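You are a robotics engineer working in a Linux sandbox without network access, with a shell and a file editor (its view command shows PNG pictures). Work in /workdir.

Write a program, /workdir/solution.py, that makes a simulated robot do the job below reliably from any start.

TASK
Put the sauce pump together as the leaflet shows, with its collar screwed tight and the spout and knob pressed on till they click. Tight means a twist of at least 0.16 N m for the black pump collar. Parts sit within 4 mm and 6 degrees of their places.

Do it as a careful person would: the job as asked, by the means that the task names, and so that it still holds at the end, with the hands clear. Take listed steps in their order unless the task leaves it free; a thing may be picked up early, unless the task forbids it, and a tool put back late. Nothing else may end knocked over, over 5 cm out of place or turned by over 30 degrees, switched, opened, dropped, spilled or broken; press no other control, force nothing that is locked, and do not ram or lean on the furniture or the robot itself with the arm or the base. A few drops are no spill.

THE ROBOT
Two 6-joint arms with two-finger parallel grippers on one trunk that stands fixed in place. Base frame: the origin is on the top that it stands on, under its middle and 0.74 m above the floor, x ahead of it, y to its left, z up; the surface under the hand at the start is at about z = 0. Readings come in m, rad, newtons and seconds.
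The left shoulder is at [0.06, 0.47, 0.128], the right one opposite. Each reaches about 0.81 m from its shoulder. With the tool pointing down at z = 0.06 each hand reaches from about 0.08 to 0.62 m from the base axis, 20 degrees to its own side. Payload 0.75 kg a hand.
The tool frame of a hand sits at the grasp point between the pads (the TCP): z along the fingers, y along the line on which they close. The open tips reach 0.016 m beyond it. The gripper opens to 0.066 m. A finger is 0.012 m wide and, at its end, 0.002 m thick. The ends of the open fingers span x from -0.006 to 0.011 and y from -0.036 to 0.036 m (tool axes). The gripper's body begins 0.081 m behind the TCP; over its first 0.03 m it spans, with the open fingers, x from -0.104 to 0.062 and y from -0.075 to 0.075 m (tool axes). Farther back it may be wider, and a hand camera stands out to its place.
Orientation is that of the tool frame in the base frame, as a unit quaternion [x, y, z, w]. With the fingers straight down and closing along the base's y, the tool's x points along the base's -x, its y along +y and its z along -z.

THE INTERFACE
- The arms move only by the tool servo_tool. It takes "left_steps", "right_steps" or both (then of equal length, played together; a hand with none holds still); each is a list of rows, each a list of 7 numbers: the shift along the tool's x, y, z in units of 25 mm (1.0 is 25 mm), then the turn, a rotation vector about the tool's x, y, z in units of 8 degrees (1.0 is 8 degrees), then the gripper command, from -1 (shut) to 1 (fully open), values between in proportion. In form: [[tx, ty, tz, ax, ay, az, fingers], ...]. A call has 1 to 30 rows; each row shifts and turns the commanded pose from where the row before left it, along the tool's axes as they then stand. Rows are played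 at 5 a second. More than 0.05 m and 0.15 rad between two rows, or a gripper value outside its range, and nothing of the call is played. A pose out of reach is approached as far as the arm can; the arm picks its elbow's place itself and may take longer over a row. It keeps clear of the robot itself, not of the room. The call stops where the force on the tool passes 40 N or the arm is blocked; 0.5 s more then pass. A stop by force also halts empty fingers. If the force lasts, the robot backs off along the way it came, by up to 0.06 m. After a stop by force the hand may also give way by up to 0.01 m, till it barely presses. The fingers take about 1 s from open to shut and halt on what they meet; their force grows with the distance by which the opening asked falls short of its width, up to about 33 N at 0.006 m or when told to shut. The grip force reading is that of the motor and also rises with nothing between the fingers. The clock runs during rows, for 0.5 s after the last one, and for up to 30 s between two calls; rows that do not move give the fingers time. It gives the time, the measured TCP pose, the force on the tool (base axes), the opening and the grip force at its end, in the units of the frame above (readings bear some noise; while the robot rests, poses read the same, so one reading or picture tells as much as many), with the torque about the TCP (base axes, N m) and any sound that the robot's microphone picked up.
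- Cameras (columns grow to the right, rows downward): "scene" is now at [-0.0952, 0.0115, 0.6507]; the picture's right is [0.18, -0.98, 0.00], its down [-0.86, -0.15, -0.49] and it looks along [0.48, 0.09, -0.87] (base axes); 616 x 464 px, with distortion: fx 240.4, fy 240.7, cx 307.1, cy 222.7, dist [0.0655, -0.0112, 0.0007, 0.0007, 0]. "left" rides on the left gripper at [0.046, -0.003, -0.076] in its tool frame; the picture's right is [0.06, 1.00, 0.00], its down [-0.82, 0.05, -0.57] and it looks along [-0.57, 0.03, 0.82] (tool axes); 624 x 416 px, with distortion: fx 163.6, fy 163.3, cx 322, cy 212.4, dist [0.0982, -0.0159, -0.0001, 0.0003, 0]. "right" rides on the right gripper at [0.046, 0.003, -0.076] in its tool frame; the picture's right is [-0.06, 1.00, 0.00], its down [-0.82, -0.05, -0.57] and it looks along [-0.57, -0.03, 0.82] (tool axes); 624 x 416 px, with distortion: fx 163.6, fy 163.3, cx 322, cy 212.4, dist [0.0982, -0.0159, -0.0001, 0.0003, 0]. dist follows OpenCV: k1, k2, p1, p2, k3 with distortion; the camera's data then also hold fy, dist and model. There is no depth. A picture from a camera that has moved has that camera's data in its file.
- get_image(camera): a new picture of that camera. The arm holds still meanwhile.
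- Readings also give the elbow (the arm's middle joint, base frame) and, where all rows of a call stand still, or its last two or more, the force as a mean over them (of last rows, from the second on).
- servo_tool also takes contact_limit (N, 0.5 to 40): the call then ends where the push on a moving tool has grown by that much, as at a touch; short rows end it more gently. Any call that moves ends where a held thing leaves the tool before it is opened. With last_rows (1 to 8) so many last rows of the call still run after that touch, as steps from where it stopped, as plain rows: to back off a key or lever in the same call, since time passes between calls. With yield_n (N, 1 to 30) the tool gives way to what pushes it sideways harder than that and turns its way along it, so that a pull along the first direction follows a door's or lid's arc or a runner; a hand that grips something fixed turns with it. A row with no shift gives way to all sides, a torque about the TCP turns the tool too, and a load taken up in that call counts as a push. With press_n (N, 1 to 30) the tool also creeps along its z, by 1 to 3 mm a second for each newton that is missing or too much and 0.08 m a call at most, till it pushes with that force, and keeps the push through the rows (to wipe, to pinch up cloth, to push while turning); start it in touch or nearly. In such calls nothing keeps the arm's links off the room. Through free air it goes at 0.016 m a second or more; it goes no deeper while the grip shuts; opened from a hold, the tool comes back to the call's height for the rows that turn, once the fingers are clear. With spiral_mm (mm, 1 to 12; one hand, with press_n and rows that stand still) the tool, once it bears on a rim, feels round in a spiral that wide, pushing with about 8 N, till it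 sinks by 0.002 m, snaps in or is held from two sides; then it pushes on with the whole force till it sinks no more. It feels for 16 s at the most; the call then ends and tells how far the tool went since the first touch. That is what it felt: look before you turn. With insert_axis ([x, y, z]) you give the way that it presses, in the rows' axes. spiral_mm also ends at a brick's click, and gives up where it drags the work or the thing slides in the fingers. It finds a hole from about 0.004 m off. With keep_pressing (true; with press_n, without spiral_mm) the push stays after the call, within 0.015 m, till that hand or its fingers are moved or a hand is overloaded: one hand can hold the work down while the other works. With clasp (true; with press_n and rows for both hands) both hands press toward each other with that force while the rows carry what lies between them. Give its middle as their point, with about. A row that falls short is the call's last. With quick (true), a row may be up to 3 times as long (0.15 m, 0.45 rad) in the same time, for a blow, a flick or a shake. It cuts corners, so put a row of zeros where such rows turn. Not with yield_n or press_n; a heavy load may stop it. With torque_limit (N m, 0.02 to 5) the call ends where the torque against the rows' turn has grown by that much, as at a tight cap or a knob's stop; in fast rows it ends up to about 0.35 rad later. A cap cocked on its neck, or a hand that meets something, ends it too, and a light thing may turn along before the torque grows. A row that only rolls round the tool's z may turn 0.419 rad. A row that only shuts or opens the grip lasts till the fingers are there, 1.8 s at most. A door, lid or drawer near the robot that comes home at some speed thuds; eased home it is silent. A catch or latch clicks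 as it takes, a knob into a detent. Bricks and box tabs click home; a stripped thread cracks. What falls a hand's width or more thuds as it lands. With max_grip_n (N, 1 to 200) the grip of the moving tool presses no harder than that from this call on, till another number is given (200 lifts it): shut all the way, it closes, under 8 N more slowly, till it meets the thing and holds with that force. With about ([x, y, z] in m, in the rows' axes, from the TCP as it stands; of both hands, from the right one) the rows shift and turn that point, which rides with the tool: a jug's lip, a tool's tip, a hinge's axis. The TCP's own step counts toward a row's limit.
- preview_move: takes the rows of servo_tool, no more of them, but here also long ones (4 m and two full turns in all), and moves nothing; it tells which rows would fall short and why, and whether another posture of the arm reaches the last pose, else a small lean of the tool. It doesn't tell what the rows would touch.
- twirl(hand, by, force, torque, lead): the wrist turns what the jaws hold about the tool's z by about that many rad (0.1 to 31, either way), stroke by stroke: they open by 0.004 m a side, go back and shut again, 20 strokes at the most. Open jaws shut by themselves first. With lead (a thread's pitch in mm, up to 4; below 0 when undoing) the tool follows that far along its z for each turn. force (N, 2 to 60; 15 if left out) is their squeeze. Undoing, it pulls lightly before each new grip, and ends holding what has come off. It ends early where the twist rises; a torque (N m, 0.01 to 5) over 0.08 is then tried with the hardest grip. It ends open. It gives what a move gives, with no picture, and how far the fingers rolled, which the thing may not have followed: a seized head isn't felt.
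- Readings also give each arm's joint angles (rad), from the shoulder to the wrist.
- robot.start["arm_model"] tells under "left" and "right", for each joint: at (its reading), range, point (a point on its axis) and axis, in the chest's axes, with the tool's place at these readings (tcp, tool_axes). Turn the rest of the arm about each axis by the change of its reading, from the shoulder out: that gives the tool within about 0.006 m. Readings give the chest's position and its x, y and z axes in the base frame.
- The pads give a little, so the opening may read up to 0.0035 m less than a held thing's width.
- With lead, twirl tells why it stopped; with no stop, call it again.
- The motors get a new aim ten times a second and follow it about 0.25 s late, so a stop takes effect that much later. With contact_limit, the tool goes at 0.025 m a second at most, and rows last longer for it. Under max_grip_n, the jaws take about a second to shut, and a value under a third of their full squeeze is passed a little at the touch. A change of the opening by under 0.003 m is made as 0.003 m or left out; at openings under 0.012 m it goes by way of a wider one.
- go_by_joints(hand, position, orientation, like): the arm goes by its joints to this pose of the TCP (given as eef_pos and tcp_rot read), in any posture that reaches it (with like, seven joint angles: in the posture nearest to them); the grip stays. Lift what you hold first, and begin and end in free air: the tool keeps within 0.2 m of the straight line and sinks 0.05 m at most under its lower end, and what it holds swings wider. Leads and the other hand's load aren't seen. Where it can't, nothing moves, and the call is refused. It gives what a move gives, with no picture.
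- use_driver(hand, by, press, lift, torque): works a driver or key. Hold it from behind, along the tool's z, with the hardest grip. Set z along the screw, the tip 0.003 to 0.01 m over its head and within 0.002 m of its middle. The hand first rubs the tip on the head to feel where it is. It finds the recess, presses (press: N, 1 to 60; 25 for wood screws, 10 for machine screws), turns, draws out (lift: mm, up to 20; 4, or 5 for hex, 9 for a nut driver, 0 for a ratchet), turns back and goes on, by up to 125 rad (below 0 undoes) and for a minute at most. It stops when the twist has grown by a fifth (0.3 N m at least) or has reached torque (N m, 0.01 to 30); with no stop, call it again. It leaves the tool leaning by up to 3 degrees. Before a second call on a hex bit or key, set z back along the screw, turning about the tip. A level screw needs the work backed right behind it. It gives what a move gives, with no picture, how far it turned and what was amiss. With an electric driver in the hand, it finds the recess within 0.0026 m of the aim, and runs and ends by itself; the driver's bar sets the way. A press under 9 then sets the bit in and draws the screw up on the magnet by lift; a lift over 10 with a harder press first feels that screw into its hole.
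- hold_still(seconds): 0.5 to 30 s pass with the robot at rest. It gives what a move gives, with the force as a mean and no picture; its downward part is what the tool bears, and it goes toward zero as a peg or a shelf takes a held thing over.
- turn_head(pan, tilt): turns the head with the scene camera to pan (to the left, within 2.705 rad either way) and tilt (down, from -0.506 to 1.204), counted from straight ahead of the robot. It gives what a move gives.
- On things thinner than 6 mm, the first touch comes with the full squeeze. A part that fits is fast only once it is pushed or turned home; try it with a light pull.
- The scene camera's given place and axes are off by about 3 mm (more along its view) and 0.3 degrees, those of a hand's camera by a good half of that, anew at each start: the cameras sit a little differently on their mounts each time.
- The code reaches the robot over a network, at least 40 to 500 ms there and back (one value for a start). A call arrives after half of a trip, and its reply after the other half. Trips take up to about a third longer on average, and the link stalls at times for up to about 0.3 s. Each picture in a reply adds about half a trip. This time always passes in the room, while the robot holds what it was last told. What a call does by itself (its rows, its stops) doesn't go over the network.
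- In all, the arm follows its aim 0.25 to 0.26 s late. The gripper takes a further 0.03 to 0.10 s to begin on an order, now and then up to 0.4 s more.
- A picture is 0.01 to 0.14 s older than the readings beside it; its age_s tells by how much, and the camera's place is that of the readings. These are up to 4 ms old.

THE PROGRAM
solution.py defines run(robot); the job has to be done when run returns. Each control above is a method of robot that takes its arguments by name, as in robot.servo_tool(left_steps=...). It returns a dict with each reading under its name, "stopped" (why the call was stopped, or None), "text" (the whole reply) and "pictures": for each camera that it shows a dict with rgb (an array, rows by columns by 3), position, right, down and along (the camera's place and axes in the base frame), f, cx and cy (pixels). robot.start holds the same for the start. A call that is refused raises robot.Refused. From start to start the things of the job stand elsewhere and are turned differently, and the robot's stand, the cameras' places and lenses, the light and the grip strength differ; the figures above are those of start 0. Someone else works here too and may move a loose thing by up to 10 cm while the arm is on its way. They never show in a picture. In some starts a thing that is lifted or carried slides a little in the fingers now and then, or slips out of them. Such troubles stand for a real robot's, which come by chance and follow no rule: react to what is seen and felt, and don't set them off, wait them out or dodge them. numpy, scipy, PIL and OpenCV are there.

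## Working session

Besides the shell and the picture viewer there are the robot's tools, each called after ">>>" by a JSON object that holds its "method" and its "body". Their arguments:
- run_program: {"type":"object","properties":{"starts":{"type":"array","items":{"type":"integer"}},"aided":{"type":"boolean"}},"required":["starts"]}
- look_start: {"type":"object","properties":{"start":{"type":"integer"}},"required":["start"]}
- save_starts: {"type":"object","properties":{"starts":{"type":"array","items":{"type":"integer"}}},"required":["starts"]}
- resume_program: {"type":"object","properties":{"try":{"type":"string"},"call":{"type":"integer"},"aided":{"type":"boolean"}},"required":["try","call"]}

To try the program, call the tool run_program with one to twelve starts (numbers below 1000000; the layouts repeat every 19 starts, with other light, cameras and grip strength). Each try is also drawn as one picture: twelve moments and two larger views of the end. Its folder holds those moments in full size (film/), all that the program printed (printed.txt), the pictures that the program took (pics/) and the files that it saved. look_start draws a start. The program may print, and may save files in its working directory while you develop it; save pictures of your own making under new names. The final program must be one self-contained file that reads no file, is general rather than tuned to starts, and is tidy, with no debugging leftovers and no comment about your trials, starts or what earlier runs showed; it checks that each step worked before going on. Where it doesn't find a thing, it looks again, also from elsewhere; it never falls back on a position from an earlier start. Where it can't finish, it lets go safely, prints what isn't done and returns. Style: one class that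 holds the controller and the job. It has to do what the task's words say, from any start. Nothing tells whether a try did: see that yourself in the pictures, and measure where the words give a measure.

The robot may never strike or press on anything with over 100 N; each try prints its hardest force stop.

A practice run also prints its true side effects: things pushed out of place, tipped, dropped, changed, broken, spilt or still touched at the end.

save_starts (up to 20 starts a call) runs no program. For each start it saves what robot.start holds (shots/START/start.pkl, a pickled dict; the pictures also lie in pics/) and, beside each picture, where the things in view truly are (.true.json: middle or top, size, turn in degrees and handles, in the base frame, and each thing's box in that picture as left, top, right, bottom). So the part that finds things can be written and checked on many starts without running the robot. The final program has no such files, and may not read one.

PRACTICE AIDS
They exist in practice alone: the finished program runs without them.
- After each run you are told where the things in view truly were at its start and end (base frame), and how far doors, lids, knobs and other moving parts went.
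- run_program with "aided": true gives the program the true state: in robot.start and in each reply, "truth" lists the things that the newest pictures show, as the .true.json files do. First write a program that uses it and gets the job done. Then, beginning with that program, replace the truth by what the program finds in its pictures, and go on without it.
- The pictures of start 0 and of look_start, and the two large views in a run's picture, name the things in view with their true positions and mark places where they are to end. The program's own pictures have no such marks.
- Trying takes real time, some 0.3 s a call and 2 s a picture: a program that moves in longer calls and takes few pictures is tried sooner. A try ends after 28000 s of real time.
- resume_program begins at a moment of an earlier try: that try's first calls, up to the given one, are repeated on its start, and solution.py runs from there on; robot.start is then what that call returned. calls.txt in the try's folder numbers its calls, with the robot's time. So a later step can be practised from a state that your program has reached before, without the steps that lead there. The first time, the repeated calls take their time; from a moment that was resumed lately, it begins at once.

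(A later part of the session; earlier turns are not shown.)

```bash
cd /workdir; cat src/a_base.py src/c_job.py
```

```text
"""Assemble the sauce pump: body into the well, then lid, plunger, collar, spout and knob.

The parts are found by fitting edge models to the pictures. One Kalman filter holds the places of
the parts and the errors of the arms and cameras, so that every picture also calibrates the arms.
Lengths are in metres, but the tables of shapes are in millimetres. Poses are 4 x 4 matrices.
"""
from functools import lru_cache
from itertools import product
from types import SimpleNamespace as Bag

import cv2
import numpy as np
from scipy.spatial.transform import Rotation

MM = 0.001
DEG = np.pi / 180
UP = np.array([0.0, 0.0, 1.0])

# ---------------------------------------------------------------------------------------- poses


def frame(place=(0, 0, 0), axes=None):
    pose = np.eye(4)
    pose[:3, 3] = place
    if axes is not None:
        pose[:3, :3] = axes
    return pose


def turn(axis, angle):
    """Rotation matrix about the x (0), y (1) or z (2) axis."""
    matrix = np.eye(3)
    a, b = (axis + 1) % 3, (axis + 2) % 3
    matrix[a, a] = matrix[b, b] = np.cos(angle)
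    matrix[b, a] = np.sin(angle)
    matrix[a, b] = -matrix[b, a]
    return matrix


def twist(six):
    return frame(six[:3], cv2.Rodrigues(np.array(six[3:], float))[0])


def untwist(pose):
    return np.r_[pose[:3, 3], Rotation.from_matrix(pose[:3, :3]).as_rotvec()]


def inverse(pose):
    return frame(-pose[:3, 3] @ pose[:3, :3], pose[:3, :3].T)


def mapped(pose, points):
    return points @ pose[:3, :3].T + pose[:3, 3]


def shifted(pose, by):
    return frame(pose[:3, 3] + by, pose[:3, :3])


def between(a, b, share):
    step = untwist(inverse(a) @ b)
    return a @ twist(step * share)


def adjoint(pose):
    """Maps a small motion in the pose's own axes to one about the base frame's origin."""
    axes = pose[:3, :3]
    return np.block([[axes, np.cross(pose[:3, 3], axes.T).T], [np.zeros((3, 3)), axes]])


def yaw_of(pose):
    return np.arctan2(pose[1, 0] - pose[0, 1], pose[0, 0] + pose[1, 1])


def lean_of(pose):
    return np.arccos(np.clip(pose[2, 2], -1, 1))


def pointing(heading, tilt):
    """Tool axes: fingers down but tilted toward the heading, the camera looking that way too."""
    return turn(2, heading) @ turn(1, np.pi - tilt)


def spread(shift, angle):
    """Standard deviations of a pose, from millimetres and degrees (one value or three of each)."""
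    return np.r_[np.broadcast_to(shift, 3) * MM, np.broadcast_to(angle, 3) * DEG]


# ----------------------------------------------------------------------------------------- arms

SIDE = {"left": 1, "right": -1}
OTHER = {"left": "right", "right": "left"}
SHOULDER = {hand: np.array([0.06, 0.47 * side, 0.128]) for hand, side in SIDE.items()}
UPPER_ARM, FOREARM, HAND = np.array([0.06, 0.0, 0.3]), 0.3, 0.2
LOWEST = np.array([-2.2, -1.6, 0.42, -2.6, 0.25, -2.98])
HIGHEST = np.array([2.2, 1.15, 2.95, 2.6, 2.12, 2.98])
FULL_OPENING = 0.066


def chain(hand, joints):
    """The tool's pose, a point on each joint's axis, and these axes."""
    side, shoulder = SIDE[hand], SHOULDER[hand]
    waist = turn(2, -side * joints[0])
    elbow = shoulder + waist @ turn(1, joints[1]) @ UPPER_ARM
    forearm = waist @ turn(1, joints[1] + joints[2] - np.pi / 2)
    wrist = elbow + FOREARM * forearm[:, 0]
    rolled = forearm @ turn(0, -side * joints[3])
    axes = rolled @ turn(1, joints[4] + np.pi / 2) @ turn(2, -side * joints[5])
    return (frame(wrist + HAND * axes[:, 2], axes),
            np.array([shoulder, shoulder, elbow, wrist, wrist, wrist]),
            np.array([-side * UP, waist[:, 1], waist[:, 1], -side * forearm[:, 0], rolled[:, 1],
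                      -side * axes[:, 2]]))


def solve(hand, pose, slack=0.0):
    """Joint angles for a tool pose (elbow up, wrist bent down), or None where it is out of range."""
    side, upper = SIDE[hand], np.linalg.norm(UPPER_ARM)
    wrist = pose[:3, 3] - HAND * pose[:3, 2] - SHOULDER[hand]
    span = np.linalg.norm(wrist)
    if not 0.05 < span < upper + FOREARM:
        return None
    heading, crank = np.arctan2(wrist[1], wrist[0]), np.arctan2(UPPER_ARM[0], UPPER_ARM[2])
    shoulder = (np.arccos(wrist[2] / span) - crank
                - np.arccos((upper ** 2 + span ** 2 - FOREARM ** 2) / (2 * upper * span)))
    elbow = crank + np.arccos((span ** 2 - upper ** 2 - FOREARM ** 2) / (2 * upper * FOREARM))
    rest = ((turn(2, heading) @ turn(1, shoulder + elbow - np.pi / 2)).T
            @ pose[:3, :3] @ turn(1, -np.pi / 2))
    joints = np.array([-side * heading, shoulder, elbow, -side * np.arctan2(rest[1, 0], -rest[2, 0]),
                       np.arccos(np.clip(rest[0, 0], -1, 1)), -side * np.arctan2(rest[0, 1], rest[0, 2])])
    give = slack * np.array([1, 1, 3, 3, 2, 1])
    return joints if np.all(joints > LOWEST - give) and np.all(joints < HIGHEST + give) else None


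def weight_torques(hand, joints, load):
    """The torque that gravity puts on each joint, with a load (kg) in the fingers."""
    tool, points, axes = chain(hand, joints)
    shoulder, elbow, wrist = points[1:4]
    masses = np.array([0.8, 0.32, 0.41, 0.12, 0.6 + load])
    centres = np.array([shoulder + 0.7 * (elbow - shoulder), elbow + 0.35 * (wrist - elbow),
                        elbow + 0.8 * (wrist - elbow), wrist + 0.05 * tool[:3, 2],
                        wrist + (0.069 + 0.22 * load) / masses[4] * tool[:3, 2]])
    arms = centres[None] - points[:, None]
    moments = arms[..., 0] * axes[:, 1:2] - arms[..., 1] * axes[:, :1]
    return 9.81 * (moments * np.triu(np.ones((6, 5)), -1)) @ masses


def servo_offset(hand, joints, load, ways):
    """How far each motor's aim must lie from its joint, against sag and friction, moving these ways."""
    torques = weight_torques(hand, joints, load)
    sag = torques * [0, 0.0028, 0.0023, 0.011, 0.006, 0]
    friction = np.abs(torques) * [0, 0.0014, 0.001, 0, 0, 0] + [0.0007, 0.004, 0.004, 0.0028, 0.0038, 0.0018]
    return ways * friction - sag


# ------------------------------------------------------------------------------------------ job

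PAD, FINGERTIP = np.array([2, 0, 10]) * MM, np.array([6, 0, 16.5]) * MM
FINGER_ROOM = 0.021


def hold(width, x, z, lean=0, room=21):
    """A round stretch of a part that the pads can take, with the fingers opened by room beyond its width."""
    return Bag(width=width * MM, opening=(width + room) * MM, place=np.array([x, 0, z]) * MM, axes=turn(1, lean * DEG))


def part(mass, holds, tilt, base, seat, gates, lift=30, veer=np.zeros_like):
    """A part, in millimetres and degrees, but kilograms for its mass.

    It is best taken at the first of its holds, with the tool at this tilt; the others serve where it lies awkwardly.
    veer gives the cost of the tool's heading. It is clear of its first place when raised by lift. It belongs at seat
    in the frame of base, and gates are the heights above the seat at which it enters or passes over something.
    """
    return Bag(mass=mass, holds=holds, tilt=tilt * DEG, veer=veer, lift=lift * MM,
               base=base, seat=frame(np.array(seat) * MM), gates=np.array(gates) * MM)


def crosswise(heading):
    """Taken crosswise, a long part does not swing, and the camera sees past it."""
    return np.cos(heading) ** 2 + 0.5 * min(np.cos(heading), 0) ** 2


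def lengthwise(heading):
    """The fingers must shut beside the spout's tube, or they turn it."""
    return 3 * min(np.tan(heading) ** 4, 1)


PARTS = {
    "body": part(0.1, [hold(29.6, BARREL_X, 95), hold(29.6, BARREL_X, 55, room=14), hold(14.2, RISER_X, 75, room=14)],
                 15, "well", (0, 0, 12), (85, 16), veer=crosswise),
    "lid": part(0.1, [hold(43, BARREL_X, 19.5)], 15, "body", (0, 0, 76), (39, 30, 7), veer=crosswise),
    "plunger": part(0.03, [hold(11, 0, 122), hold(11, 0, 105, room=11), hold(11, 0, 88, room=11)],
                    25, "body", (BARREL_X, 0, 14), (100,), lift=45),
    "collar": part(0.02, [hold(40, 0, 12), hold(40, 0, 8)], 20, "body", (BARREL_X, 0, 108), (50, 33, 6)),
    "spout": part(0.03, [hold(18, 0, 15), hold(18, 0, 6), *(hold(9.6, x, 22.4, 90, 11) for x in (24, 38, 52))],
                  20, "body", (RISER_X, 0, 102), (11,), veer=lengthwise),
    "knob": part(0.02, [hold(39, 0, 21), hold(39, 0, 18.5)], 25, "plunger", (0, 0, 133), (11,)),
}
# The parts that snap on, and how high their tops are.
SNAPPING = {"spout": 0.030, "knob": 0.028}
STEPS = ("survey", "body", "lid", "plunger", "collar", "tightening", "spout", "knob")
THINGS = ("well", "holder", "leaflet", *PARTS)
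SOUGHT = ("well", "holder", "knob", "collar", "lid", "body", "leaflet", "plunger", "spout")
# Things that look much the same from both ends.
TWO_FACED = ("holder", "lid", "body")
STOWED = {"plunger": frame((-0.030, 0, 0.006)), "spout": frame((0.020, 0, 0.034), turn(1, -DEG))}
EYES = {camera: camera + " eye" for camera in (*SIDE, "scene")}
PAST_EYES = [f"past eye {count}" for count in range(6)]
# What a part may fall onto, and how high that is.
LEDGES = {"holder": 0.034, "well": 0.095}

# What is unknown of an arm: its stand, its joints' offsets, their flex under load, and the rest (wobble).
ARM_ERRORS = np.r_[spread(3.5, 0.4), np.array([1.2, 1.2, 1.5, 2.8, 2.8, 2.5]) * DEG,
                   0, 0.005, 0.01, 0.03, 0.03, 0, spread(0.5, 0.15)]
SLIDE = spread((3, 0.5, 4), (3, 8, 6))
SWINGS = np.array([0, 17, -17, 34, -34, 51, -51]) * DEG
NUDGE = spread((8, 8, 0), (0, 0, 6))
PLAY = {"well": spread((0.7, 0.7, 0), (0, 0, 0.4)), "body": spread((0.7, 0.7, 0.2), 0.4)}
SETTLE, TUMBLE = spread((8, 8, 1.5), (2.5, 2.5, 8)), spread(8, 12)
MISFIT = spread((2, 2, 4), (3, 3, 9))
STANDOFF, HOVER = 0.055, 0.02
HEADINGS, TILTS = np.arange(0, 360, 15) * DEG, np.arange(-180, 180, 7.5) * DEG
AWKWARD = 1.0
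THREAD_LENGTH, THREAD_LEAD, STROKE_STEP = 0.008, 0.0025 / (2 * np.pi), 3 * DEG
TIGHT = 0.4
WORKTOP = (0.15, 0.0, 0.56)
# Where a hand looks round from (x, y to its own side, z, heading and tilt in degrees).
LOOKOUTS = [(0.2, 0.25, 0.3, -20, 0), (0.28, 0.16, 0.29, -100, 15), (0.3, 0.1, 0.28, -50, -5)]
GAZES = [(0.0, 1.02), (0.0, 0.75), (1.2, 1.1), (-1.2, 1.1), (2.6, 1.1), (-2.6, 1.1)]
# How well a thing must match a picture: not to be missed, to be learnt from, to be found, to be likely,
# and to be sought no more.
AMISS, SURE, FOUND, LIKELY, CERTAIN = 0.44, 0.5, 0.54, 0.66, 0.7
ATTEMPTS = 10
```

```bash
cd /workdir; cat src/h_steps.py
```

```text
    # ---------------------------------------------------------------------------------- seeking

    def missing(self):
        return [name for name in SOUGHT if self.merits[name] < CERTAIN and name not in self.traces]

    def seek(self, view):
        for name in self.missing():
            self.find(view, name)

    def survey(self):
        """Finds everything, and lets both hands look round so that their errors become known."""
        for hand in SIDE:
            self.park(hand)
        for pan, tilt in GAZES:
            if self.missing():
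                self.note(self.robot.turn_head(pan=pan, tilt=tilt))
                self.seek(self.look("scene"))
        self.note(self.robot.turn_head(pan=GAZES[0][0], tilt=GAZES[0][1]))
        for hand, side in SIDE.items():
            for x, y, z, heading, tilt in LOOKOUTS:
                self.travel(hand, frame((x, side * y, z), pointing(side * heading * DEG, tilt * DEG)))
                view = self.look(hand)
                self.seek(view)
                for name in TWO_FACED:
                    if name in self.known():
                        self.turn_round(view, name)
            self.park(hand)
        return True

    def hunt(self, name):
        """Seeks a lost thing, however it may lie, till pictures from several sides agree on it."""
        trace, views, leads, near = self.traces.setdefault(name, frame((0.3, 0, 0))), [], [], WORKTOP
        for hand in SIDE:
            self.park(hand)
        view = self.news(self.look("scene"), name)
        for eye in PAST_EYES:
            if views:
                hopes = [lead.middle for lead in leads if lead.merit > (SURE if lead.shown < 3 else LIKELY)]
                chances = [np.r_[self.random.normal(trace[:2, 3], 0.03 * len(views)), 0.02] for _ in range(10)]
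                place, hand, tool = self.vantage(hopes + chances, views)
                self.grips[hand] = FULL_OPENING
                self.park(OTHER[hand])
                self.travel(hand, tool)
                view, near = self.look(hand), (*place[:2], 0.2)
            # The picture keeps the place that its camera had.
            self.put(eye, view.eye, np.eye(4), spread(0, 0))
            self.attach(eye, None)
            view.eye = eye
            views.append(view)
            leads = self.ranked(views, name, leads + self.leads(view, name, near))
            best, second = (leads + 2 * [Bag(merit=0, shown=0)])[:2]
            if best.shown > 2 and best.merit > max(LIKELY, second.merit + 0.04):
                break
        if best.shown < 2 or best.merit < FOUND:
            raise Trouble(f"the {name} was not found")
        self.restore(best.outcome)
        self.merits[name] = best.merit

    def muster(self, *needed):
        """Makes sure that the places of these things are known, and that what is still loose on the pump has stayed."""
        view = self.look("scene")
        for name in ("lid", "plunger"):
            if name in self.done and "tightening" not in self.done and view.verdicts.get(name, 1) < LIKELY:
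                self.lose(name)
                raise Trouble(f"the {name} has left its place")
        self.review(view)
        for name in needed:
            if name not in self.known():
                self.hunt(self.root(name))

    def review(self, view, but=()):
        """Follows the things on the table that a picture shows to have been moved."""
        for name in self.known():
            if self.parents[name] is None and name not in but and self.support(name, view) < AMISS:
                self.doubt(name)
                self.find(view, name)

    def sight(self, hand, *names):
        """Looks at these things and at what carries them. The head checks what the hand's camera cannot confirm."""
        watched = list(dict.fromkeys(thing for name in names for thing in (self.root(name), name)))
        view = self.look(hand, *watched)
        self.review(view, watched)
        supports = [self.support(name, view) for name in watched]
        if np.isnan(supports[0]) or np.any(np.less(supports, AMISS)):
            other = self.look("scene", *watched)
            supports = [self.support(name, view, other) for name in watched]
        for name, support in zip(watched, supports):
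            if support < AMISS and (self.parents[name] is None or self.family(name) == [name]):
                if self.parents[name] in SIDE:
                    self.cov = self.loosened(name)
                else:
                    self.lose(name)
                raise Trouble(f"the {name} is not where it was expected")

    # ------------------------------------------------------------------------------------ steps

    def approach(self, hand, name, grasp):
        """Brings the open fingers round a part, looking on the way."""
        self.holds[hand] = hold_of(name, grasp)
        self.grips[hand] = self.holds[hand].opening

        def tool(back):
            return self.pose(name) @ grasp @ frame(-back * UP)

        self.park(OTHER[hand])
        self.travel(hand, tool(STANDOFF))
        self.sight(hand, name)
        self.slide(hand, tool(0.028))
        self.sight(hand, name)
        self.slide(hand, tool(0.006))
        for _ in range(3):
            self.slide(hand, tool(0))
            self.sight(hand, name)
            if np.linalg.norm((tool(0) - self.pose(hand))[:3, 3]) < 0.002:
                break

    def close_on(self, hand, name):
        if not -0.006 < self.squeeze(hand, 0) - self.holds[hand].width < 0.003:
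            self.lose(name)
            raise Trouble(f"the fingers missed the {name}")

    def let_go(self, hand):
        self.bear(hand, 0)
        self.squeeze(hand, min(self.readings[hand + "_gripper_width"] + FINGER_ROOM, FULL_OPENING))
        self.slide(hand, self.pose(hand) @ frame(-STANDOFF * UP), start=self.pose(hand))

    def raise_hand(self, hand, by):
        """Lifts the tool straight up, as far as the arm can."""
        start = self.pose(hand)
        for share in (1, 0.75, 0.5, 0.25):
            path = self.straight(hand, start, shifted(start, share * by * UP))
            if path:
                self.glide(hand, path, 0.04, False)
                break

    def pick(self, name, way):
        """Grips a part and lifts it. If it slides far in the fingers, it is put back."""
        hand, parent = way.hand, self.parents[name]
        self.approach(hand, name, way.grasp)
        self.close_on(hand, name)
        before, pads = self.pose(name), mapped(self.pose(hand, name), PAD)
        self.attach(name, hand)
        self.cov = self.loosened(name, spread((1, 2, 0.7), (1.5, 1.5, 2)))
        if name not in self.clicked:
            self.raise_hand(hand, way.lift)
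        self.look(hand, name)
        if np.linalg.norm(mapped(self.pose(hand, name), PAD) - pads) > 0.011:
            self.slide(hand, shifted(self.pose(hand), (before - self.pose(name))[2, 3] * UP), 0.02, self.pose(hand))
            self.put(name, parent, inverse(self.pose(parent)) @ before, SETTLE / 2)
            self.let_go(hand)
            raise Trouble(f"the {name} has slid too far in the fingers")

    def seat_of(self, name, goal, level=0.0):
        """A part's pose at this height over its goal. The lid's lip has to meet the well, however the body stands."""
        lip = name == "lid" and goal.base and level < 0.013
        base = self.pose("well") @ self.anchors["body"] if lip else self.pose(goal.base)
        return shifted(base @ goal.anchor, level * UP)

    def sits(self, name, goal, leeway=0.003):
        """Whether a part is in its place, as far as is known. On the table, it is enough that it is down."""
        seat, model = self.seat_of(name, goal), SHAPES[name]
        if goal.base is None:
            return (self.pose(name) - seat)[2, 3] < 0.012
        off = inverse(seat) @ self.pose(name)
        misses = [abs(yaw_of(off)) * model.radius * bool(model.period) / 1.5]
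        if name not in self.clicked:
            misses += [np.linalg.norm(off[:2, 3]) / 2, off[2, 3] / np.clip(goal.gates[-1] / 0.006, 1, 2),
                       lean_of(off) * model.radius]
        return max(misses) < leeway

    def seated(self, name):
        return self.parents[name] == PARTS[name].base and any(self.sits(name, seat, 0.004) for seat in self.seats(name))

    def lower(self, name, goal):
        """Carries a held part over its place and lowers it till it is in, with a look before each gate.
        Where it catches, it is stirred, or lifted and aimed anew."""
        hand, gates, planned = goal.hand, list(goal.gates), self.pose(name, goal.hand)

        def check():
            self.sight(hand, goal.base or name, name)
            if np.linalg.norm(untwist(inverse(planned) @ self.pose(name, hand)) / spread(8, 8)) > 1:
                raise Trouble(f"the {name} has slid in the fingers")

        def tool(level):
            return self.seat_of(name, goal, level) @ self.pose(hand, name)

        def height():
            return (self.pose(name) - self.seat_of(name, goal))[2, 3]

        level, catches = gates[0] + 0.015, 0
        self.park(OTHER[hand])
        self.travel(hand, tool(gates[0] + HOVER))
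        check()
        # The hand's camera tells little of a slide along its own line of sight.
        self.look("scene", name)
        self.slide(hand, tool(level))
        aim = tool(level)
        while name not in self.clicked:
            if gates and level < gates[0] + 0.008:
                del gates[0]
                check()
                for _ in range(4):
                    if np.linalg.norm((self.pose(name) - self.seat_of(name, goal, level))[:2, 3]) > 0.0006:
                        self.trace(hand, [aim, aim := tool(level)], 0.02)
                        self.steer(hand, tool(level))
            before, level = height(), level - 0.004
            self.trace(hand, [aim, aim := tool(level)], 0.02)
            sunk = before - height()
            self.steer(hand, tool(level if sunk > 0.003 else height()))
            # The arm itself may stick for a step, so a stall counts after two, unless at the seat or with a push.
            borne = height() < 0.003 or self.readings[hand + "_contact_force"][2] > 6
            if height() > -0.006 and height() - level < (0.011 if sunk > 0.0015 else 0.003 if borne else 0.007):
                continue
            self.look(hand, name)
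            if height() > -0.006 and self.sits(name, goal):
                break
            catches += 1
            if catches > 6 or height() < -0.006:
                raise Trouble(f"the {name} does not go into its place")
            if catches % 2 and height() > 0.002:
                self.trace(hand, [aim, aim := shifted(aim, ((self.pose(hand) - aim)[2, 3] - 0.003) * UP)], 0.02)
                self.stir(hand, aim, self.pose(name), 0.003 + 0.0004 * catches, 1.5 * DEG * bool(SHAPES[name].period))
                level = height() - 0.001
            else:
                level = height() + 0.011
                gates.insert(0, level - 0.011)
                self.trace(hand, [aim, aim := tool(level)], 0.02)
            self.jostle()

    def jostle(self):
        """Allows for the little that work on the pump moves the well, and the body in it."""
        for name, play in PLAY.items():
            if name in self.family("well"):
                self.cov = self.loosened(name, play)

    def press(self, name):
        """Presses on a part with shut fingers (a grip would slip), harder and harder, till it clicks."""
        hand, touch = self.touch(name)

        def tool(above):
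            return shifted(self.pose(name) @ touch, above * UP)

        self.park(OTHER[hand])
        self.grips[hand] = 0
        self.travel(hand, tool(HOVER))
        self.sight(hand, name)
        for above in (0.01, 0.006, 0.003):
            self.slide(hand, tool(above), 0.02)
        aim = tool(0)
        for force in range(6, 59, 4):
            self.bear(hand, force, aim)
            off = (tool(0) - self.pose(hand))[:3, 3]
            if name in self.clicked or self.readings[hand + "_contact_force"][2] > 32 or off[2] > 0.005:
                break
            aim = shifted(aim, off * [0.7, 0.7, 0])
        self.bear(hand, 0)
        self.raise_hand(hand, 0.03)
        self.jostle()
        self.squeeze(hand, FULL_OPENING)
        self.sight(hand, name)

    def deliver(self, name, goals):
        """Takes a held part to the best of the goals, and lets go of it there."""
        goal = self.chosen(name, goals)
        hand, top = goal.hand, self.seat_of(name, goal, goal.gates[0] + HOVER)[2, 3]
        try:
            if name in self.clicked:
                # It is on already, and is only turned.
                true = self.pose(name) @ frame(axes=turn(2, -yaw_of(self.pose(name, goal.base))))
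                self.slide(hand, true @ self.pose(hand, name), 0.02, self.pose(hand))
            else:
                self.lower(name, goal)
        except Trouble:
            if self.held(hand) and name not in self.clicked:
                self.raise_hand(hand, max(0, top - self.pose(name)[2, 3]))
            raise
        self.put(name, goal.base, goal.anchor, spread(0.7, (0.7, 0.7, 1.5)) if goal.base else SETTLE / 2)
        self.jostle()
        self.let_go(hand)
        self.sight(hand, name)

    def empty_hands(self, but=None):
        for name in filter(None, map(self.held, SIDE)):
            if name != but:
                self.deliver(name, self.seats(name) if name in self.clicked else self.stopovers(name))

    def set_down(self, hand):
        """The last resort: lowers a held part till it bears on something, and lets go of it."""
        if self.held(hand):
            aim = self.pose(hand)
            while (self.pose(hand) - aim)[2, 3] < 0.008:
                self.trace(hand, [aim, aim := shifted(aim, -0.005 * UP)], 0.03)
            self.attach(self.held(hand), None)
            self.let_go(hand)

    def fit(self, name):
        """Takes a part to its seat, or to a stopover on the way, and tells whether it is home."""
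        self.empty_hands(name)
        self.muster("well", name)
        if not self.seated(name):
            goals = self.seats(name) if name in self.clicked else self.goals(name)
            if self.parents[name] not in SIDE:
                self.pick(name, self.chosen(name, goals))
            self.deliver(name, goals)
        if name in SNAPPING and name not in self.clicked and self.seated(name):
            self.press(name)
        return self.seated(name) and (name in self.clicked or name not in SNAPPING)

    def screw(self):
        """Turns the collar down its thread, stroke by stroke, and tells whether it is tight and home."""
        self.muster("well")
        hand, grasps = self.stroke()
        self.approach(hand, "collar", grasps[0])
        turned, bottom = 0.0, PARTS["collar"].seat[2, 3] - THREAD_LENGTH
        while turned < 1.5 * THREAD_LENGTH / THREAD_LEAD:
            self.close_on(hand, "collar")
            tools = [shifted(self.pose("collar") @ grasp, -THREAD_LEAD * STROKE_STEP * count * UP)
                     for count, grasp in enumerate(grasps)]
            count, tight = 0, False
            while count < len(tools) - 1 and not tight:
                # The steps are short once the twist begins to rise.
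                steps = 1 if self.twist_on(hand) > 0.17 else 5
                self.trace(hand, tools[count:count + steps + 1], 0.1)
                count, tight = min(count + steps, len(tools) - 1), self.twist_on(hand) > TIGHT
            turned += count * STROKE_STEP
            sunk = min(THREAD_LEAD * count * STROKE_STEP, self.anchors["collar"][2, 3] - bottom)
            self.anchors["collar"] = shifted(self.anchors["collar"], -sunk * UP)
            self.cov = self.loosened("collar", spread((0.1, 0.1, 0.5), 0.1))
            self.jostle()
            if tight:
                break
            self.squeeze(hand, self.holds[hand].opening)
            self.trace(hand, [self.pose("collar") @ grasp for grasp in grasps[::-1]], 0.2, True)
            self.sight(hand, "collar")
            self.slide(hand, self.pose("collar") @ grasps[0])
        self.let_go(hand)
        self.sight(hand, "collar")
        return tight and self.pose("collar", "body")[2, 3] < bottom + 0.0035

    def back_off(self):
        """After a setback, empty hands open and rise out of the work."""
        for hand in SIDE:
            if not self.held(hand):
                if not self.grips[hand]:
                    self.let_go(hand)
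                if self.pose(hand)[2, 3] < 0.22:
                    self.raise_hand(hand, 0.06)

    def attempt(self, step, *arguments):
        """Runs a step; after a setback the hands back off."""
        try:
            return step(*arguments)
        except (Trouble, self.robot.Refused, np.linalg.LinAlgError) as trouble:
            print("Setback:", trouble)
            if step != self.back_off:
                self.attempt(self.back_off)
            return False

    def assemble(self):
        attempts = dict.fromkeys(STEPS, 0)
        while (left := [step for step in STEPS if step not in self.done]) and attempts[left[0]] < ATTEMPTS:
            step = self.step = left[0]
            attempts[step] += 1
            if self.attempt(*{"survey": [self.survey], "tightening": [self.screw]}.get(step, [self.fit, step])):
                self.done.add(step)
        self.attempt(self.empty_hands)
        for hand in SIDE:
            self.attempt(self.set_down, hand)
            self.attempt(self.park, hand)
        print("Not done: " + ", ".join(left) if left else "The pump is assembled.")


def run(robot):
    PumpFitter(robot).assemble()
```

```bash
cd /workdir; cat src/e_vision.py
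```

```text
    # ----------------------------------------------------------------------------------- vision

    def shoot(self, camera):
        view = picture(camera, self.listen(self.robot.get_image(camera=camera))["pictures"][camera])
        if camera in SIDE:
            self.follow(camera, view.read @ inverse(self.anchors[view.eye]))
            view.mask = finger_mask(view, self.pose(view.eye, camera), self.readings[camera + "_gripper_width"])
        else:
            self.anchors[view.eye] = view.read
        view.balls = np.vstack([self.balls(hand, self.joints[hand]) for hand in SIDE if hand != camera])
        return view

    def balls(self, hand, joints, opening=None):
        opening = self.readings[hand + "_gripper_width"] if opening is None else opening
        return np.vstack([hand_balls(self.true_tool(hand, joints)[0], opening), arm_balls(hand, joints)])

    def in_sight(self, view, points, state=None, but=()):
        """Whether each point (base frame) shows in the picture, with nothing known in front of it."""
        camera = self.located(view.eye, state)[0]
        eye, local = camera[:3, 3], mapped(inverse(camera), points)
        seen = (local[:, 2] > 0.015) & (np.hypot(local[:, 0], local[:, 1]) < 1.9 * local[:, 2])
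        seen &= sample(view.mask, pixels(view, local), cv2.INTER_NEAREST, COVERED) != COVERED
        for name in (*self.known(), None):
            if name not in but and seen.any():
                back = inverse(self.located(name, state)[0])
                seen[seen] = ~blocked(SHAPES[name or "stand"], mapped(back, points[seen]), mapped(back, eye))
        rays, centres = points[seen] - eye, view.balls[:, :3] - eye
        lengths = np.linalg.norm(rays, axis=1)[:, None]
        along = (rays / lengths @ centres.T).clip(0, lengths)
        aside = (centres ** 2).sum(1) - 2 * along * (rays / lengths @ centres.T) + along ** 2
        seen[seen] = (aside > view.balls[:, 3] ** 2).all(1)
        return seen

    def marks(self, view, names, state):
        """The points on these things' edges that should show in the picture."""
        eye, count, parts = self.located(view.eye, state)[0][:3, 3], 10, []
        for index, name in enumerate(names):
            pose = self.located(name, state)[0]
            points, steps = edge_points(SHAPES[name], mapped(inverse(pose), eye), count)
            parts.append((points, steps, np.full(len(points), index), mapped(pose, points)))
        points, steps, owners, world = map(np.concatenate, zip(*parts))
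        seen = self.in_sight(view, world, state)
        return Bag(names=names, points=points[seen], steps=steps[seen], owners=owners[seen],
                   edges=np.flatnonzero(seen) // count)

    def projected(self, view, marks, state):
        """Where the marks show, their normals and weights, and how they move with their things' poses."""
        camera, camera_rates = self.located(view.eye, state)
        located = [self.located(name, state) for name in marks.names]
        poses = np.array([inverse(camera) @ pose for pose, _ in located])
        axes = poses[marks.owners, :3, :3]
        local = np.einsum("nij,nj->ni", axes, marks.points) + poses[marks.owners, :3, 3]
        places = pixels(view, local)
        slopes = np.stack([pixels(view, local + 1e-5 * axes[..., k]) - places for k in range(3)], -1) / 1e-5
        along = np.einsum("nij,nj->ni", slopes, marks.steps)
        lengths = np.linalg.norm(along, axis=1) + 1e-9
        return Bag(places=places, normals=along[:, ::-1] * [1, -1] / lengths[:, None],
                   weights=np.minimum(lengths / 4, 1), scales=view.focal[0] / np.linalg.norm(local, axis=1),
                   slopes=np.concatenate([slopes, np.cross(marks.points[:, None], slopes)], -1),
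                   rates=np.array([adjoint(inverse(pose)) @ (rates - camera_rates) for pose, rates in located]))

    def guesses(self, view, marks, cov):
        """Changes of the state, as likely as cov says, that lay the marks on edges of the picture."""
        shown = self.projected(view, marks, self.state)
        values, vectors = np.linalg.eigh(cov)
        root = vectors * np.sqrt(values.clip(0))
        moves = np.einsum("nij,njk->nik", shown.slopes, (shown.rates @ root)[marks.owners])
        basis = np.linalg.eigh(np.einsum("n,nij,nik->jk", shown.weights, moves, moves, optimize=True))[1][:, :-8:-1]
        moves = (moves @ basis).astype(np.float32)
        squares = (moves ** 2).sum(1)
        reach = np.sqrt(shown.weights @ squares ** 2 / (shown.weights @ squares + 1e-9)) + 1e-3
        if reach.max() < 1.3:
            return []
        crowd = self.random.normal(0, 1.3, (2500, len(reach))) * (reach > 0.5)
        pull = 0.004 * np.sqrt(shown.weights.sum())
        for blur in (4, 2.5, 2.5, 1.5, 1.5, 1, 1):
            if blur > 1.5 * reach.max():
                continue
            places = shown.places.astype(np.float32) + np.tensordot(crowd.astype(np.float32), moves, (1, 2))
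            scores = edge_match(view, blur, places, shown.normals) @ shown.weights - pull * (crowd ** 2).sum(1)
            best = distinct(crowd * reach, scores, 1.3 * blur, 30)
            leaders, crowd = crowd[best], np.repeat(crowd[best], 30, axis=0)
            crowd += self.random.normal(size=crowd.shape) * np.minimum(0.5 * blur / reach, 0.4) * (reach > 0.5)
            crowd[::30] = leaders
        return list(leaders[:5] @ (root @ basis).T)

    def refined(self, view, names, cov, step, wide=2.0):
        """Fits the things to the picture's edges from a guessed step of the state (an iterated Kalman update)."""
        marks = self.marks(view, names, self.state + step)
        count, edges = len(names), np.unique(marks.edges, return_inverse=True)[1]
        member = np.eye(count)[marks.owners]
        same_edge = np.eye(edges.max(initial=0) + 1)[edges]
        gain, shares, surety = np.zeros((6 * count, 6 * count)), np.zeros(count), np.zeros(count)
        pulls = np.zeros(6 * count)
        rates = np.zeros((6 * count, len(step)))
        for width in (wide, 0.65 * wide, 0.8, 0.8) if len(edges) else ():
            shown = self.projected(view, marks, self.state + step)
            rates = shown.rates.reshape(6 * count, -1)
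            slopes = np.einsum("nk,ni,nij->nkj", member, shown.normals, shown.slopes).reshape(len(edges), -1)
            peaks = edge_peaks(view, shown.places, shown.normals, 2.5 * width + 1)
            prior, start = rates @ cov @ rates.T, slopes @ (rates @ step)
            bias = 0.25 ** 2 + (shown.scales * np.array([SHAPES[name].blur for name in names])[marks.owners]) ** 2
            offsets = np.zeros(len(edges))
            for _ in range(4):
                found, sure = nearest_edges(peaks, offsets, width)
                weights = shown.weights * sure / (0.7 * width) ** 2
                # The points of one edge share an error of the model, so they count as less than their sum.
                shared = same_edge.T @ (slopes * weights[:, None])
                total = same_edge.T @ weights + same_edge.sum(0) / (same_edge.T @ bias)
                weighted = weights[:, None] * (slopes - same_edge @ (shared / total[:, None]))
                information = weighted.T @ slopes
                solved = np.linalg.solve(np.eye(6 * count) + information @ prior,
                                         np.c_[weighted.T @ (found + start), information])
                pulls, gain = solved[:, 0], solved[:, 1:]
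                offsets = slopes @ (prior @ pulls) - start
            step = cov @ (rates.T @ pulls)
            shares, surety = member.T @ shown.weights, member.T @ (shown.weights * sure)
        strain = pulls @ rates @ step
        return Bag(step=step, cov=cov, rates=rates, gain=gain, score=(surety - 0.35 * shares).sum() - 0.15 * strain,
                   shares=dict(zip(names, shares)), sure=dict(zip(names, surety / (shares + 1e-9))))

    def fitted(self, view, names, cov):
        marks = self.marks(view, names, self.state)
        steps = [np.zeros_like(self.state)] + (self.guesses(view, marks, cov) if len(marks.points) > 8 else [])
        return max((self.refined(view, names, cov, step) for step in steps), key=lambda fit: fit.score)

    def accept(self, fit):
        spill = fit.cov @ fit.rates.T
        cov = fit.cov - spill @ fit.gain @ spill.T
        self.state, self.cov = self.state + fit.step, (cov + cov.T) / 2

    def hue(self, view, name, state, unseen=0):
        """How well the picture's colours suit a thing: from -1 to 1, or unseen where they do not show."""
        pose, camera, votes = self.located(name, state)[0], self.located(view.eye, state)[0], [[], []]
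        for colour, sign, points, inner in SHAPES[name].spots:
            points = mapped(pose, points)
            seen = self.in_sight(view, points, state, [name] * int(inner))
            if seen.mean() > 0.3:
                places = pixels(view, mapped(inverse(camera), points[seen]))
                votes[sign < 0].append(sign * sample(colour_map(view, colour), places).mean())
        return min(np.mean(votes[0] or unseen), min(votes[1], default=1) + 0.5)

    def judged(self, view, fit):
        """Adds to a fit, for each thing that shows enough of itself, how surely it is there (0 to 1)."""
        fit.verdicts = {name: sure + 0.3 * min(self.hue(view, name, self.state + fit.step), 0) * SHAPES[name].vivid
                        for name, sure in fit.sure.items() if fit.shares[name] > 6}
        return fit

    def support(self, name, *fits):
        """How well these fits bear out where a thing is, with all that it carries (nan: it does not show)."""
        votes = [(fit.verdicts[kin], fit.shares[kin])
                 for fit in fits for kin in self.family(name) if kin in fit.verdicts]
        return np.average([verdict for verdict, _ in votes], weights=[share for _, share in votes]) if votes else np.nan

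    def refitted(self, view, fit, name):
        """The fit, or a clearly better one in which this thing has moved, or has swung between the pads."""
        start = anchor = self.anchors[name]
        for swing in SWINGS if self.parents[name] == self.parents[view.eye] in SIDE else [0]:
            if not swing or self.support(name, fit) < CERTAIN + 0.04:
                self.anchors[name] = frame(PAD, turn(1, swing)) @ frame(-PAD) @ start
                other = self.judged(view, self.fitted(view, self.known(), self.loosened(name)))
                if (other.score > fit.score + 2 + 0.04 * sum(other.shares[kin] for kin in self.family(name))
                        and not self.support(name, other) < self.support(name, fit) + 0.03):
                    fit, anchor = other, self.anchors[name]
        self.anchors[name] = anchor
        return fit

    def look(self, camera, *watched):
        """Takes a picture and learns from it; watched things are also sought a little way off."""
        view = self.shoot(camera)
        names, view.verdicts = self.known(), {}
        if not names:
            return view
        fit = self.judged(view, self.fitted(view, names, self.cov))
        for name in watched:
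            # What has been fitted stays put, and what should be hidden must not be drawn onto other edges.
            if (name in names and name not in self.done
                    and (self.parents[name] == camera or self.support(name, fit) >= 0)):
                fit = self.refitted(view, fit, name)
        view.verdicts, view.shares = fit.verdicts, fit.shares
        trusted = [name for name in names if view.verdicts.get(name, 0) > SURE]
        for name in trusted:
            self.merits[name] = max(self.merits[name], view.verdicts[name])
        if trusted:
            self.accept(self.refined(view, trusted, fit.cov, fit.step))
        if camera not in SIDE:
            poses = {name: self.pose(name, view.eye) for name in names if view.verdicts.get(name, 1) > SURE}
            self.album.append(Bag(read=view.read, tones=view.tones, poses=poses))
        return view

    def news(self, view, name):
        """Marks as stale what the head's picture shares with those from before this thing was lost,
        but for the thing itself."""
        change = np.full(view.mask.shape, 99, np.float32)
        for old in self.album:
            if name in old.poses and np.allclose(old.read, view.read, atol=3e-4):
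                difference = np.abs(cv2.GaussianBlur(view.tones - old.tones, (0, 0), 0.8)).mean(2)
                difference = cv2.GaussianBlur(difference, (0, 0), 1.5)
                skin = np.vstack([mapped(old.poses[kin], SHAPES[kin].skin)
                                  for kin in self.family(name) if kin in old.poses])
                cv2.fillPoly(difference, [cv2.convexHull(pixels(view, skin).round().astype(np.int32))], 99)
                change = np.minimum(change, difference)
        view.mask[cv2.dilate(change, np.ones((7, 7))) < 5] = STALE
        view.maps.clear()
        return view

    def sightings(self, view, root, rest, near):
        """Poses on the table at which a thing, resting in this way, would best explain the picture."""
        camera = self.pose(view.eye)
        eye, back = camera[:3, 3], inverse(camera).astype(np.float32)
        family = [(SHAPES[name], rest @ self.pose(name, root)) for name in self.family(root)]
        skin = np.vstack([mapped(pose, model.skin) for model, pose in family])
        foot, top, size = skin[:, 2].min(), skin[:, 2].max(), np.abs(skin[:, :2]).max()
        blur = 1.5 if size < 0.15 else 2.5
        pace = 2.3 * blur * (eye[2] + 0.03) / view.focal[0]
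        spots = np.mgrid[-0.4:0.8:pace, -0.7:0.7:pace, :1].reshape(3, -1).T
        spots = spots[np.linalg.norm(spots[:, :2] - near[:2], axis=1) < near[2]]
        spots = spots[self.in_sight(view, spots + (foot + 0.01) * UP, but=self.family(root))
                      | self.in_sight(view, spots + top * UP, but=self.family(root))]
        spots = spots[self.gap(spots + (foot + 0.02) * UP, self.family(root)) > 0.008]
        if not len(spots):
            return []
        bearings = np.arctan2(*(spots - eye).T[1::-1])
        distance = np.median(np.linalg.norm((spots - eye)[:, :2], axis=1))
        period = 2 * np.pi if len(family) > 1 or abs(rest[2, 2]) < 0.99 else SHAPES[root].period
        rows = []
        for aspect in np.arange(0, period + 1e-3, min(pace / size, 15 * DEG)):
            local_eye = turn(2, -aspect) @ [-distance, 0, eye[2]]
            cos, sin = (wave(bearings + aspect).astype(np.float32)[:, None] for wave in (np.cos, np.sin))

            def shown(points):
                x, y, z = points.T.astype(np.float32)
                world = np.stack([cos * x - sin * y, sin * x + cos * y, z + 0 * cos], -1)
                return pixels(view, mapped(back, world + spots[:, None].astype(np.float32)))

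            def facing(points):
                return ~np.any([blocked(model, mapped(inverse(pose), points), mapped(inverse(pose), local_eye))
                                for model, pose in family], axis=0)

            edges = [(mapped(pose, points), steps @ pose[:3, :3].T) for model, pose in family
                     for points, steps in [edge_points(model, mapped(inverse(pose), local_eye), 8)]]
            points, steps = map(np.vstack, zip(*edges))
            lengths = np.cumsum(np.linalg.norm(steps, axis=1) * facing(points))
            chosen = np.searchsorted(lengths, (np.arange(48) + 0.5) / 48 * lengths[-1])
            places = shown(points[chosen])
            along = shown(points[chosen] + steps[chosen]) - places
            normals = along[..., ::-1] * [1, -1] / (np.linalg.norm(along, axis=-1, keepdims=True) + 1e-6)
            scores = edge_match(view, blur, places, normals).mean(1) * blur / 1.5
            for colour, sign, points, inner in SHAPES[root].spots:
                points = mapped(rest, points)
                points = points[inner | facing(points)]
                votes = sign * sample(colour_map(view, colour), shown(points)).mean(1) if len(points) else -sign
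                scores += 0.06 * (1 + SHAPES[root].vivid) * (votes - 1)
            best = np.argsort(-scores)[:40]
            rows.append(np.c_[scores[best], spots[best, :2], bearings[best] + aspect])
        rows = np.vstack(rows)
        keys = np.c_[rows[:, 1:3] / pace, 4 * np.cos(rows[:, 3]) * (period > 0), 4 * np.sin(rows[:, 3]) * (period > 0)]
        rows = rows[distinct(keys, rows[:, 0], 1.6, 20)]
        return [(None, frame((x, y, 0), turn(2, yaw)) @ rest) for _, x, y, yaw in rows]

    def possible(self, name, pose):
        """Whether a thing could have this pose without being sunk in others or passing through their walls."""
        skin, family = mapped(pose, SHAPES[name].skin), self.family(name)
        walled = [blocked(SHAPES[other], points, points.mean(0)).mean() for other in self.known() if other not in family
                  for points in [mapped(inverse(self.pose(other)), skin)]]
        return self.gap(skin, family).min() > -0.006 and max(walled, default=0) < 0.15

    def candidates(self, view, name, places, doubt):
        """Fits a thing to the picture from each of these places (parent, anchor), and gives its merit there."""
        saved, family, model, rows = self.snapshot(), self.family(name), SHAPES[name], []
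        for parent, anchor in places:
            for wide in (2.0 + 2 * (name == "leaflet"), 1.5):
                self.put(name, parent, anchor, spread(0, 0))
                fit = self.refined(view, family, self.loosened(name, doubt), 0 * self.state, wide)
                anchor = anchor @ twist(fit.step[self.slots[name]])
            sure = sum(fit.sure[kin] * fit.shares[kin] for kin in family) / (sum(fit.shares.values()) + 2)
            hue = self.hue(view, name, self.state + fit.step, -model.vivid) if model.spots else 1
            if parent or self.possible(name, anchor):
                rows.append(Bag(merit=sure + 0.15 * (1 + model.vivid) * (hue - 1),
                                parent=parent, anchor=anchor, doubt=doubt, view=view))
        self.restore(saved)
        return sorted(rows, key=lambda row: -row.merit)

    def adopt(self, name, found):
        """Takes a candidate as the place of a thing on the table."""
        self.merits[name] = found.merit
        self.put(name, None, found.anchor, spread(0, 0))
        self.accept(self.refined(found.view, self.family(name), self.loosened(name), 0 * self.state))

    def find(self, view, name):
        """Seeks a thing on the table, round its last place and the same way round if it had one.
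        If it is not found, all stays as it was."""
        trace = self.traces.get(name)
        if trace is None:
            places = self.sightings(view, name, np.eye(4), WORKTOP)
        else:
            places = self.sightings(view, name, shifted(trace, trace[:3, 3] * [-1, -1, 0]), (*trace[:2, 3], 0.14))
            places = [place for place in places if name not in TWO_FACED or place[1][:3, 0] @ trace[:3, 0] > 0]
        for found in self.candidates(view, name, places, NUDGE)[:1]:
            if found.merit > max(FOUND, self.merits[name]):
                self.adopt(name, found)

    def turn_round(self, view, name):
        """Corrects a thing that a close picture shows to stand the other way round."""
        kept, turned = (self.candidates(view, name, [(None, self.pose(name) @ frame(axes=turn(2, yaw)))], NUDGE)
                        for yaw in (0, np.pi))
        if kept and turned and turned[0].merit > max(LIKELY, kept[0].merit + 0.06):
            self.adopt(name, turned[0])

    def leads(self, view, name, near):
        """The likeliest places of a lost thing: in a place made for it, straight below or just above where it was,
        lying any way up on the table or on a ledge, or (in the wide view) leaning on a ledge."""
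        model, trace = SHAPES[name], self.traces[name]
        homes = [(seat.base, seat.anchor) for seat in self.seats(name)] if name in PARTS else []
        homes += [("holder", STOWED[name])] if name in STOWED else []
        groups = [([(base, anchor)], MISFIT) for base, anchor in homes if base in self.known()]
        groups.append(([(None, shifted(trace, -fall * UP)) for fall in np.arange(-0.024, trace[2, 3], 0.012)], TUMBLE))
        for rest in model.rests:
            places = self.sightings(view, name, rest, near)
            groups += [(places, SETTLE), (places, TUMBLE)] if name in PARTS else [(places, NUDGE)]
        for ledge, height in LEDGES.items():
            if name in PARTS and ledge in self.known() and np.linalg.norm(self.pose(ledge)[:2, 3] - near[:2]) < near[2]:
                top = (*self.pose(ledge)[:2, 3], SHAPES[ledge].radius + 0.02)
                groups += [(self.sightings(view, name, shifted(rest, height * UP), top)[:6], TUMBLE)
                           for rest in model.rests]
                groups += [([place for slant in model.slants
                             for place in self.sightings(view, name, shifted(slant, rise * UP), top)[:3]], TUMBLE)
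                           for rise in np.arange(0, height, 0.03) if near is WORKTOP]
        leads = [lead for group in groups for lead in self.candidates(view, name, *group)[:3]]
        return sorted(leads, key=lambda lead: -lead.merit)[:16]

    def weigh(self, views, name, lead):
        """Fits a thing to several pictures, beginning at a lead, and notes how well they all bear it out."""
        saved, family = self.snapshot(), self.family(name)
        self.put(name, lead.parent, lead.anchor, spread(0, 0))
        self.cov = self.loosened(name, lead.doubt)
        self.accept(self.refined(lead.view, family, self.cov, 0 * self.state))
        for view in views[::-1]:
            if view is not lead.view:
                self.accept(self.fitted(view, family, self.cov))
        fits = [self.judged(view, self.refined(view, family, 0 * self.cov, 0 * self.state, 1.0)) for view in views]
        shares = np.minimum([sum(fit.shares.values()) for fit in fits], 30)
        lead.pose, lead.outcome, lead.shown = self.pose(name), self.snapshot(), (shares > 12).sum()
        skin = mapped(lead.pose, SHAPES[name].skin)
        afloat = 0 if lead.parent else abs(np.minimum(self.gap(skin, family), skin[:, 2]).min())
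        lead.middle = skin.mean(0)
        # Things seldom rest aslant, and what did not fall far still lies the same way up.
        trace = self.traces[name]
        same = abs(lean_of(lead.pose) - lean_of(trace)) < 15 * DEG and (trace - lead.pose)[2, 3] < 0.03
        lead.merit = (shares @ np.nan_to_num([self.support(name, fit) for fit in fits]) / (shares.sum() + 6)
                      - 20 * max(afloat - 0.004, 0) - 0.04 * (lead.doubt is TUMBLE) + 0.04 * same)
        self.restore(saved)

    def ranked(self, views, name, leads):
        """The leads that all these pictures bear out best, without doubles."""
        for lead in leads:
            self.weigh(views, name, lead)
        keys = np.array([np.r_[lead.middle / 0.01, 5 * lead.pose[:3, 2], lead.pose[:3, 0] * SHAPES[name].period]
                         for lead in leads])
        return [leads[index] for index in distinct(keys, np.array([lead.merit for lead in leads]), 1, 6)]

    def gap(self, points, but=()):
        """How far each point lies from the things (all but these) and from the robot's stand."""
        return np.min([clearance(SHAPES[name or "stand"], mapped(inverse(self.pose(name)), points))
                       for name in (*self.known(), None) if name is None or name not in but], axis=0)
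```

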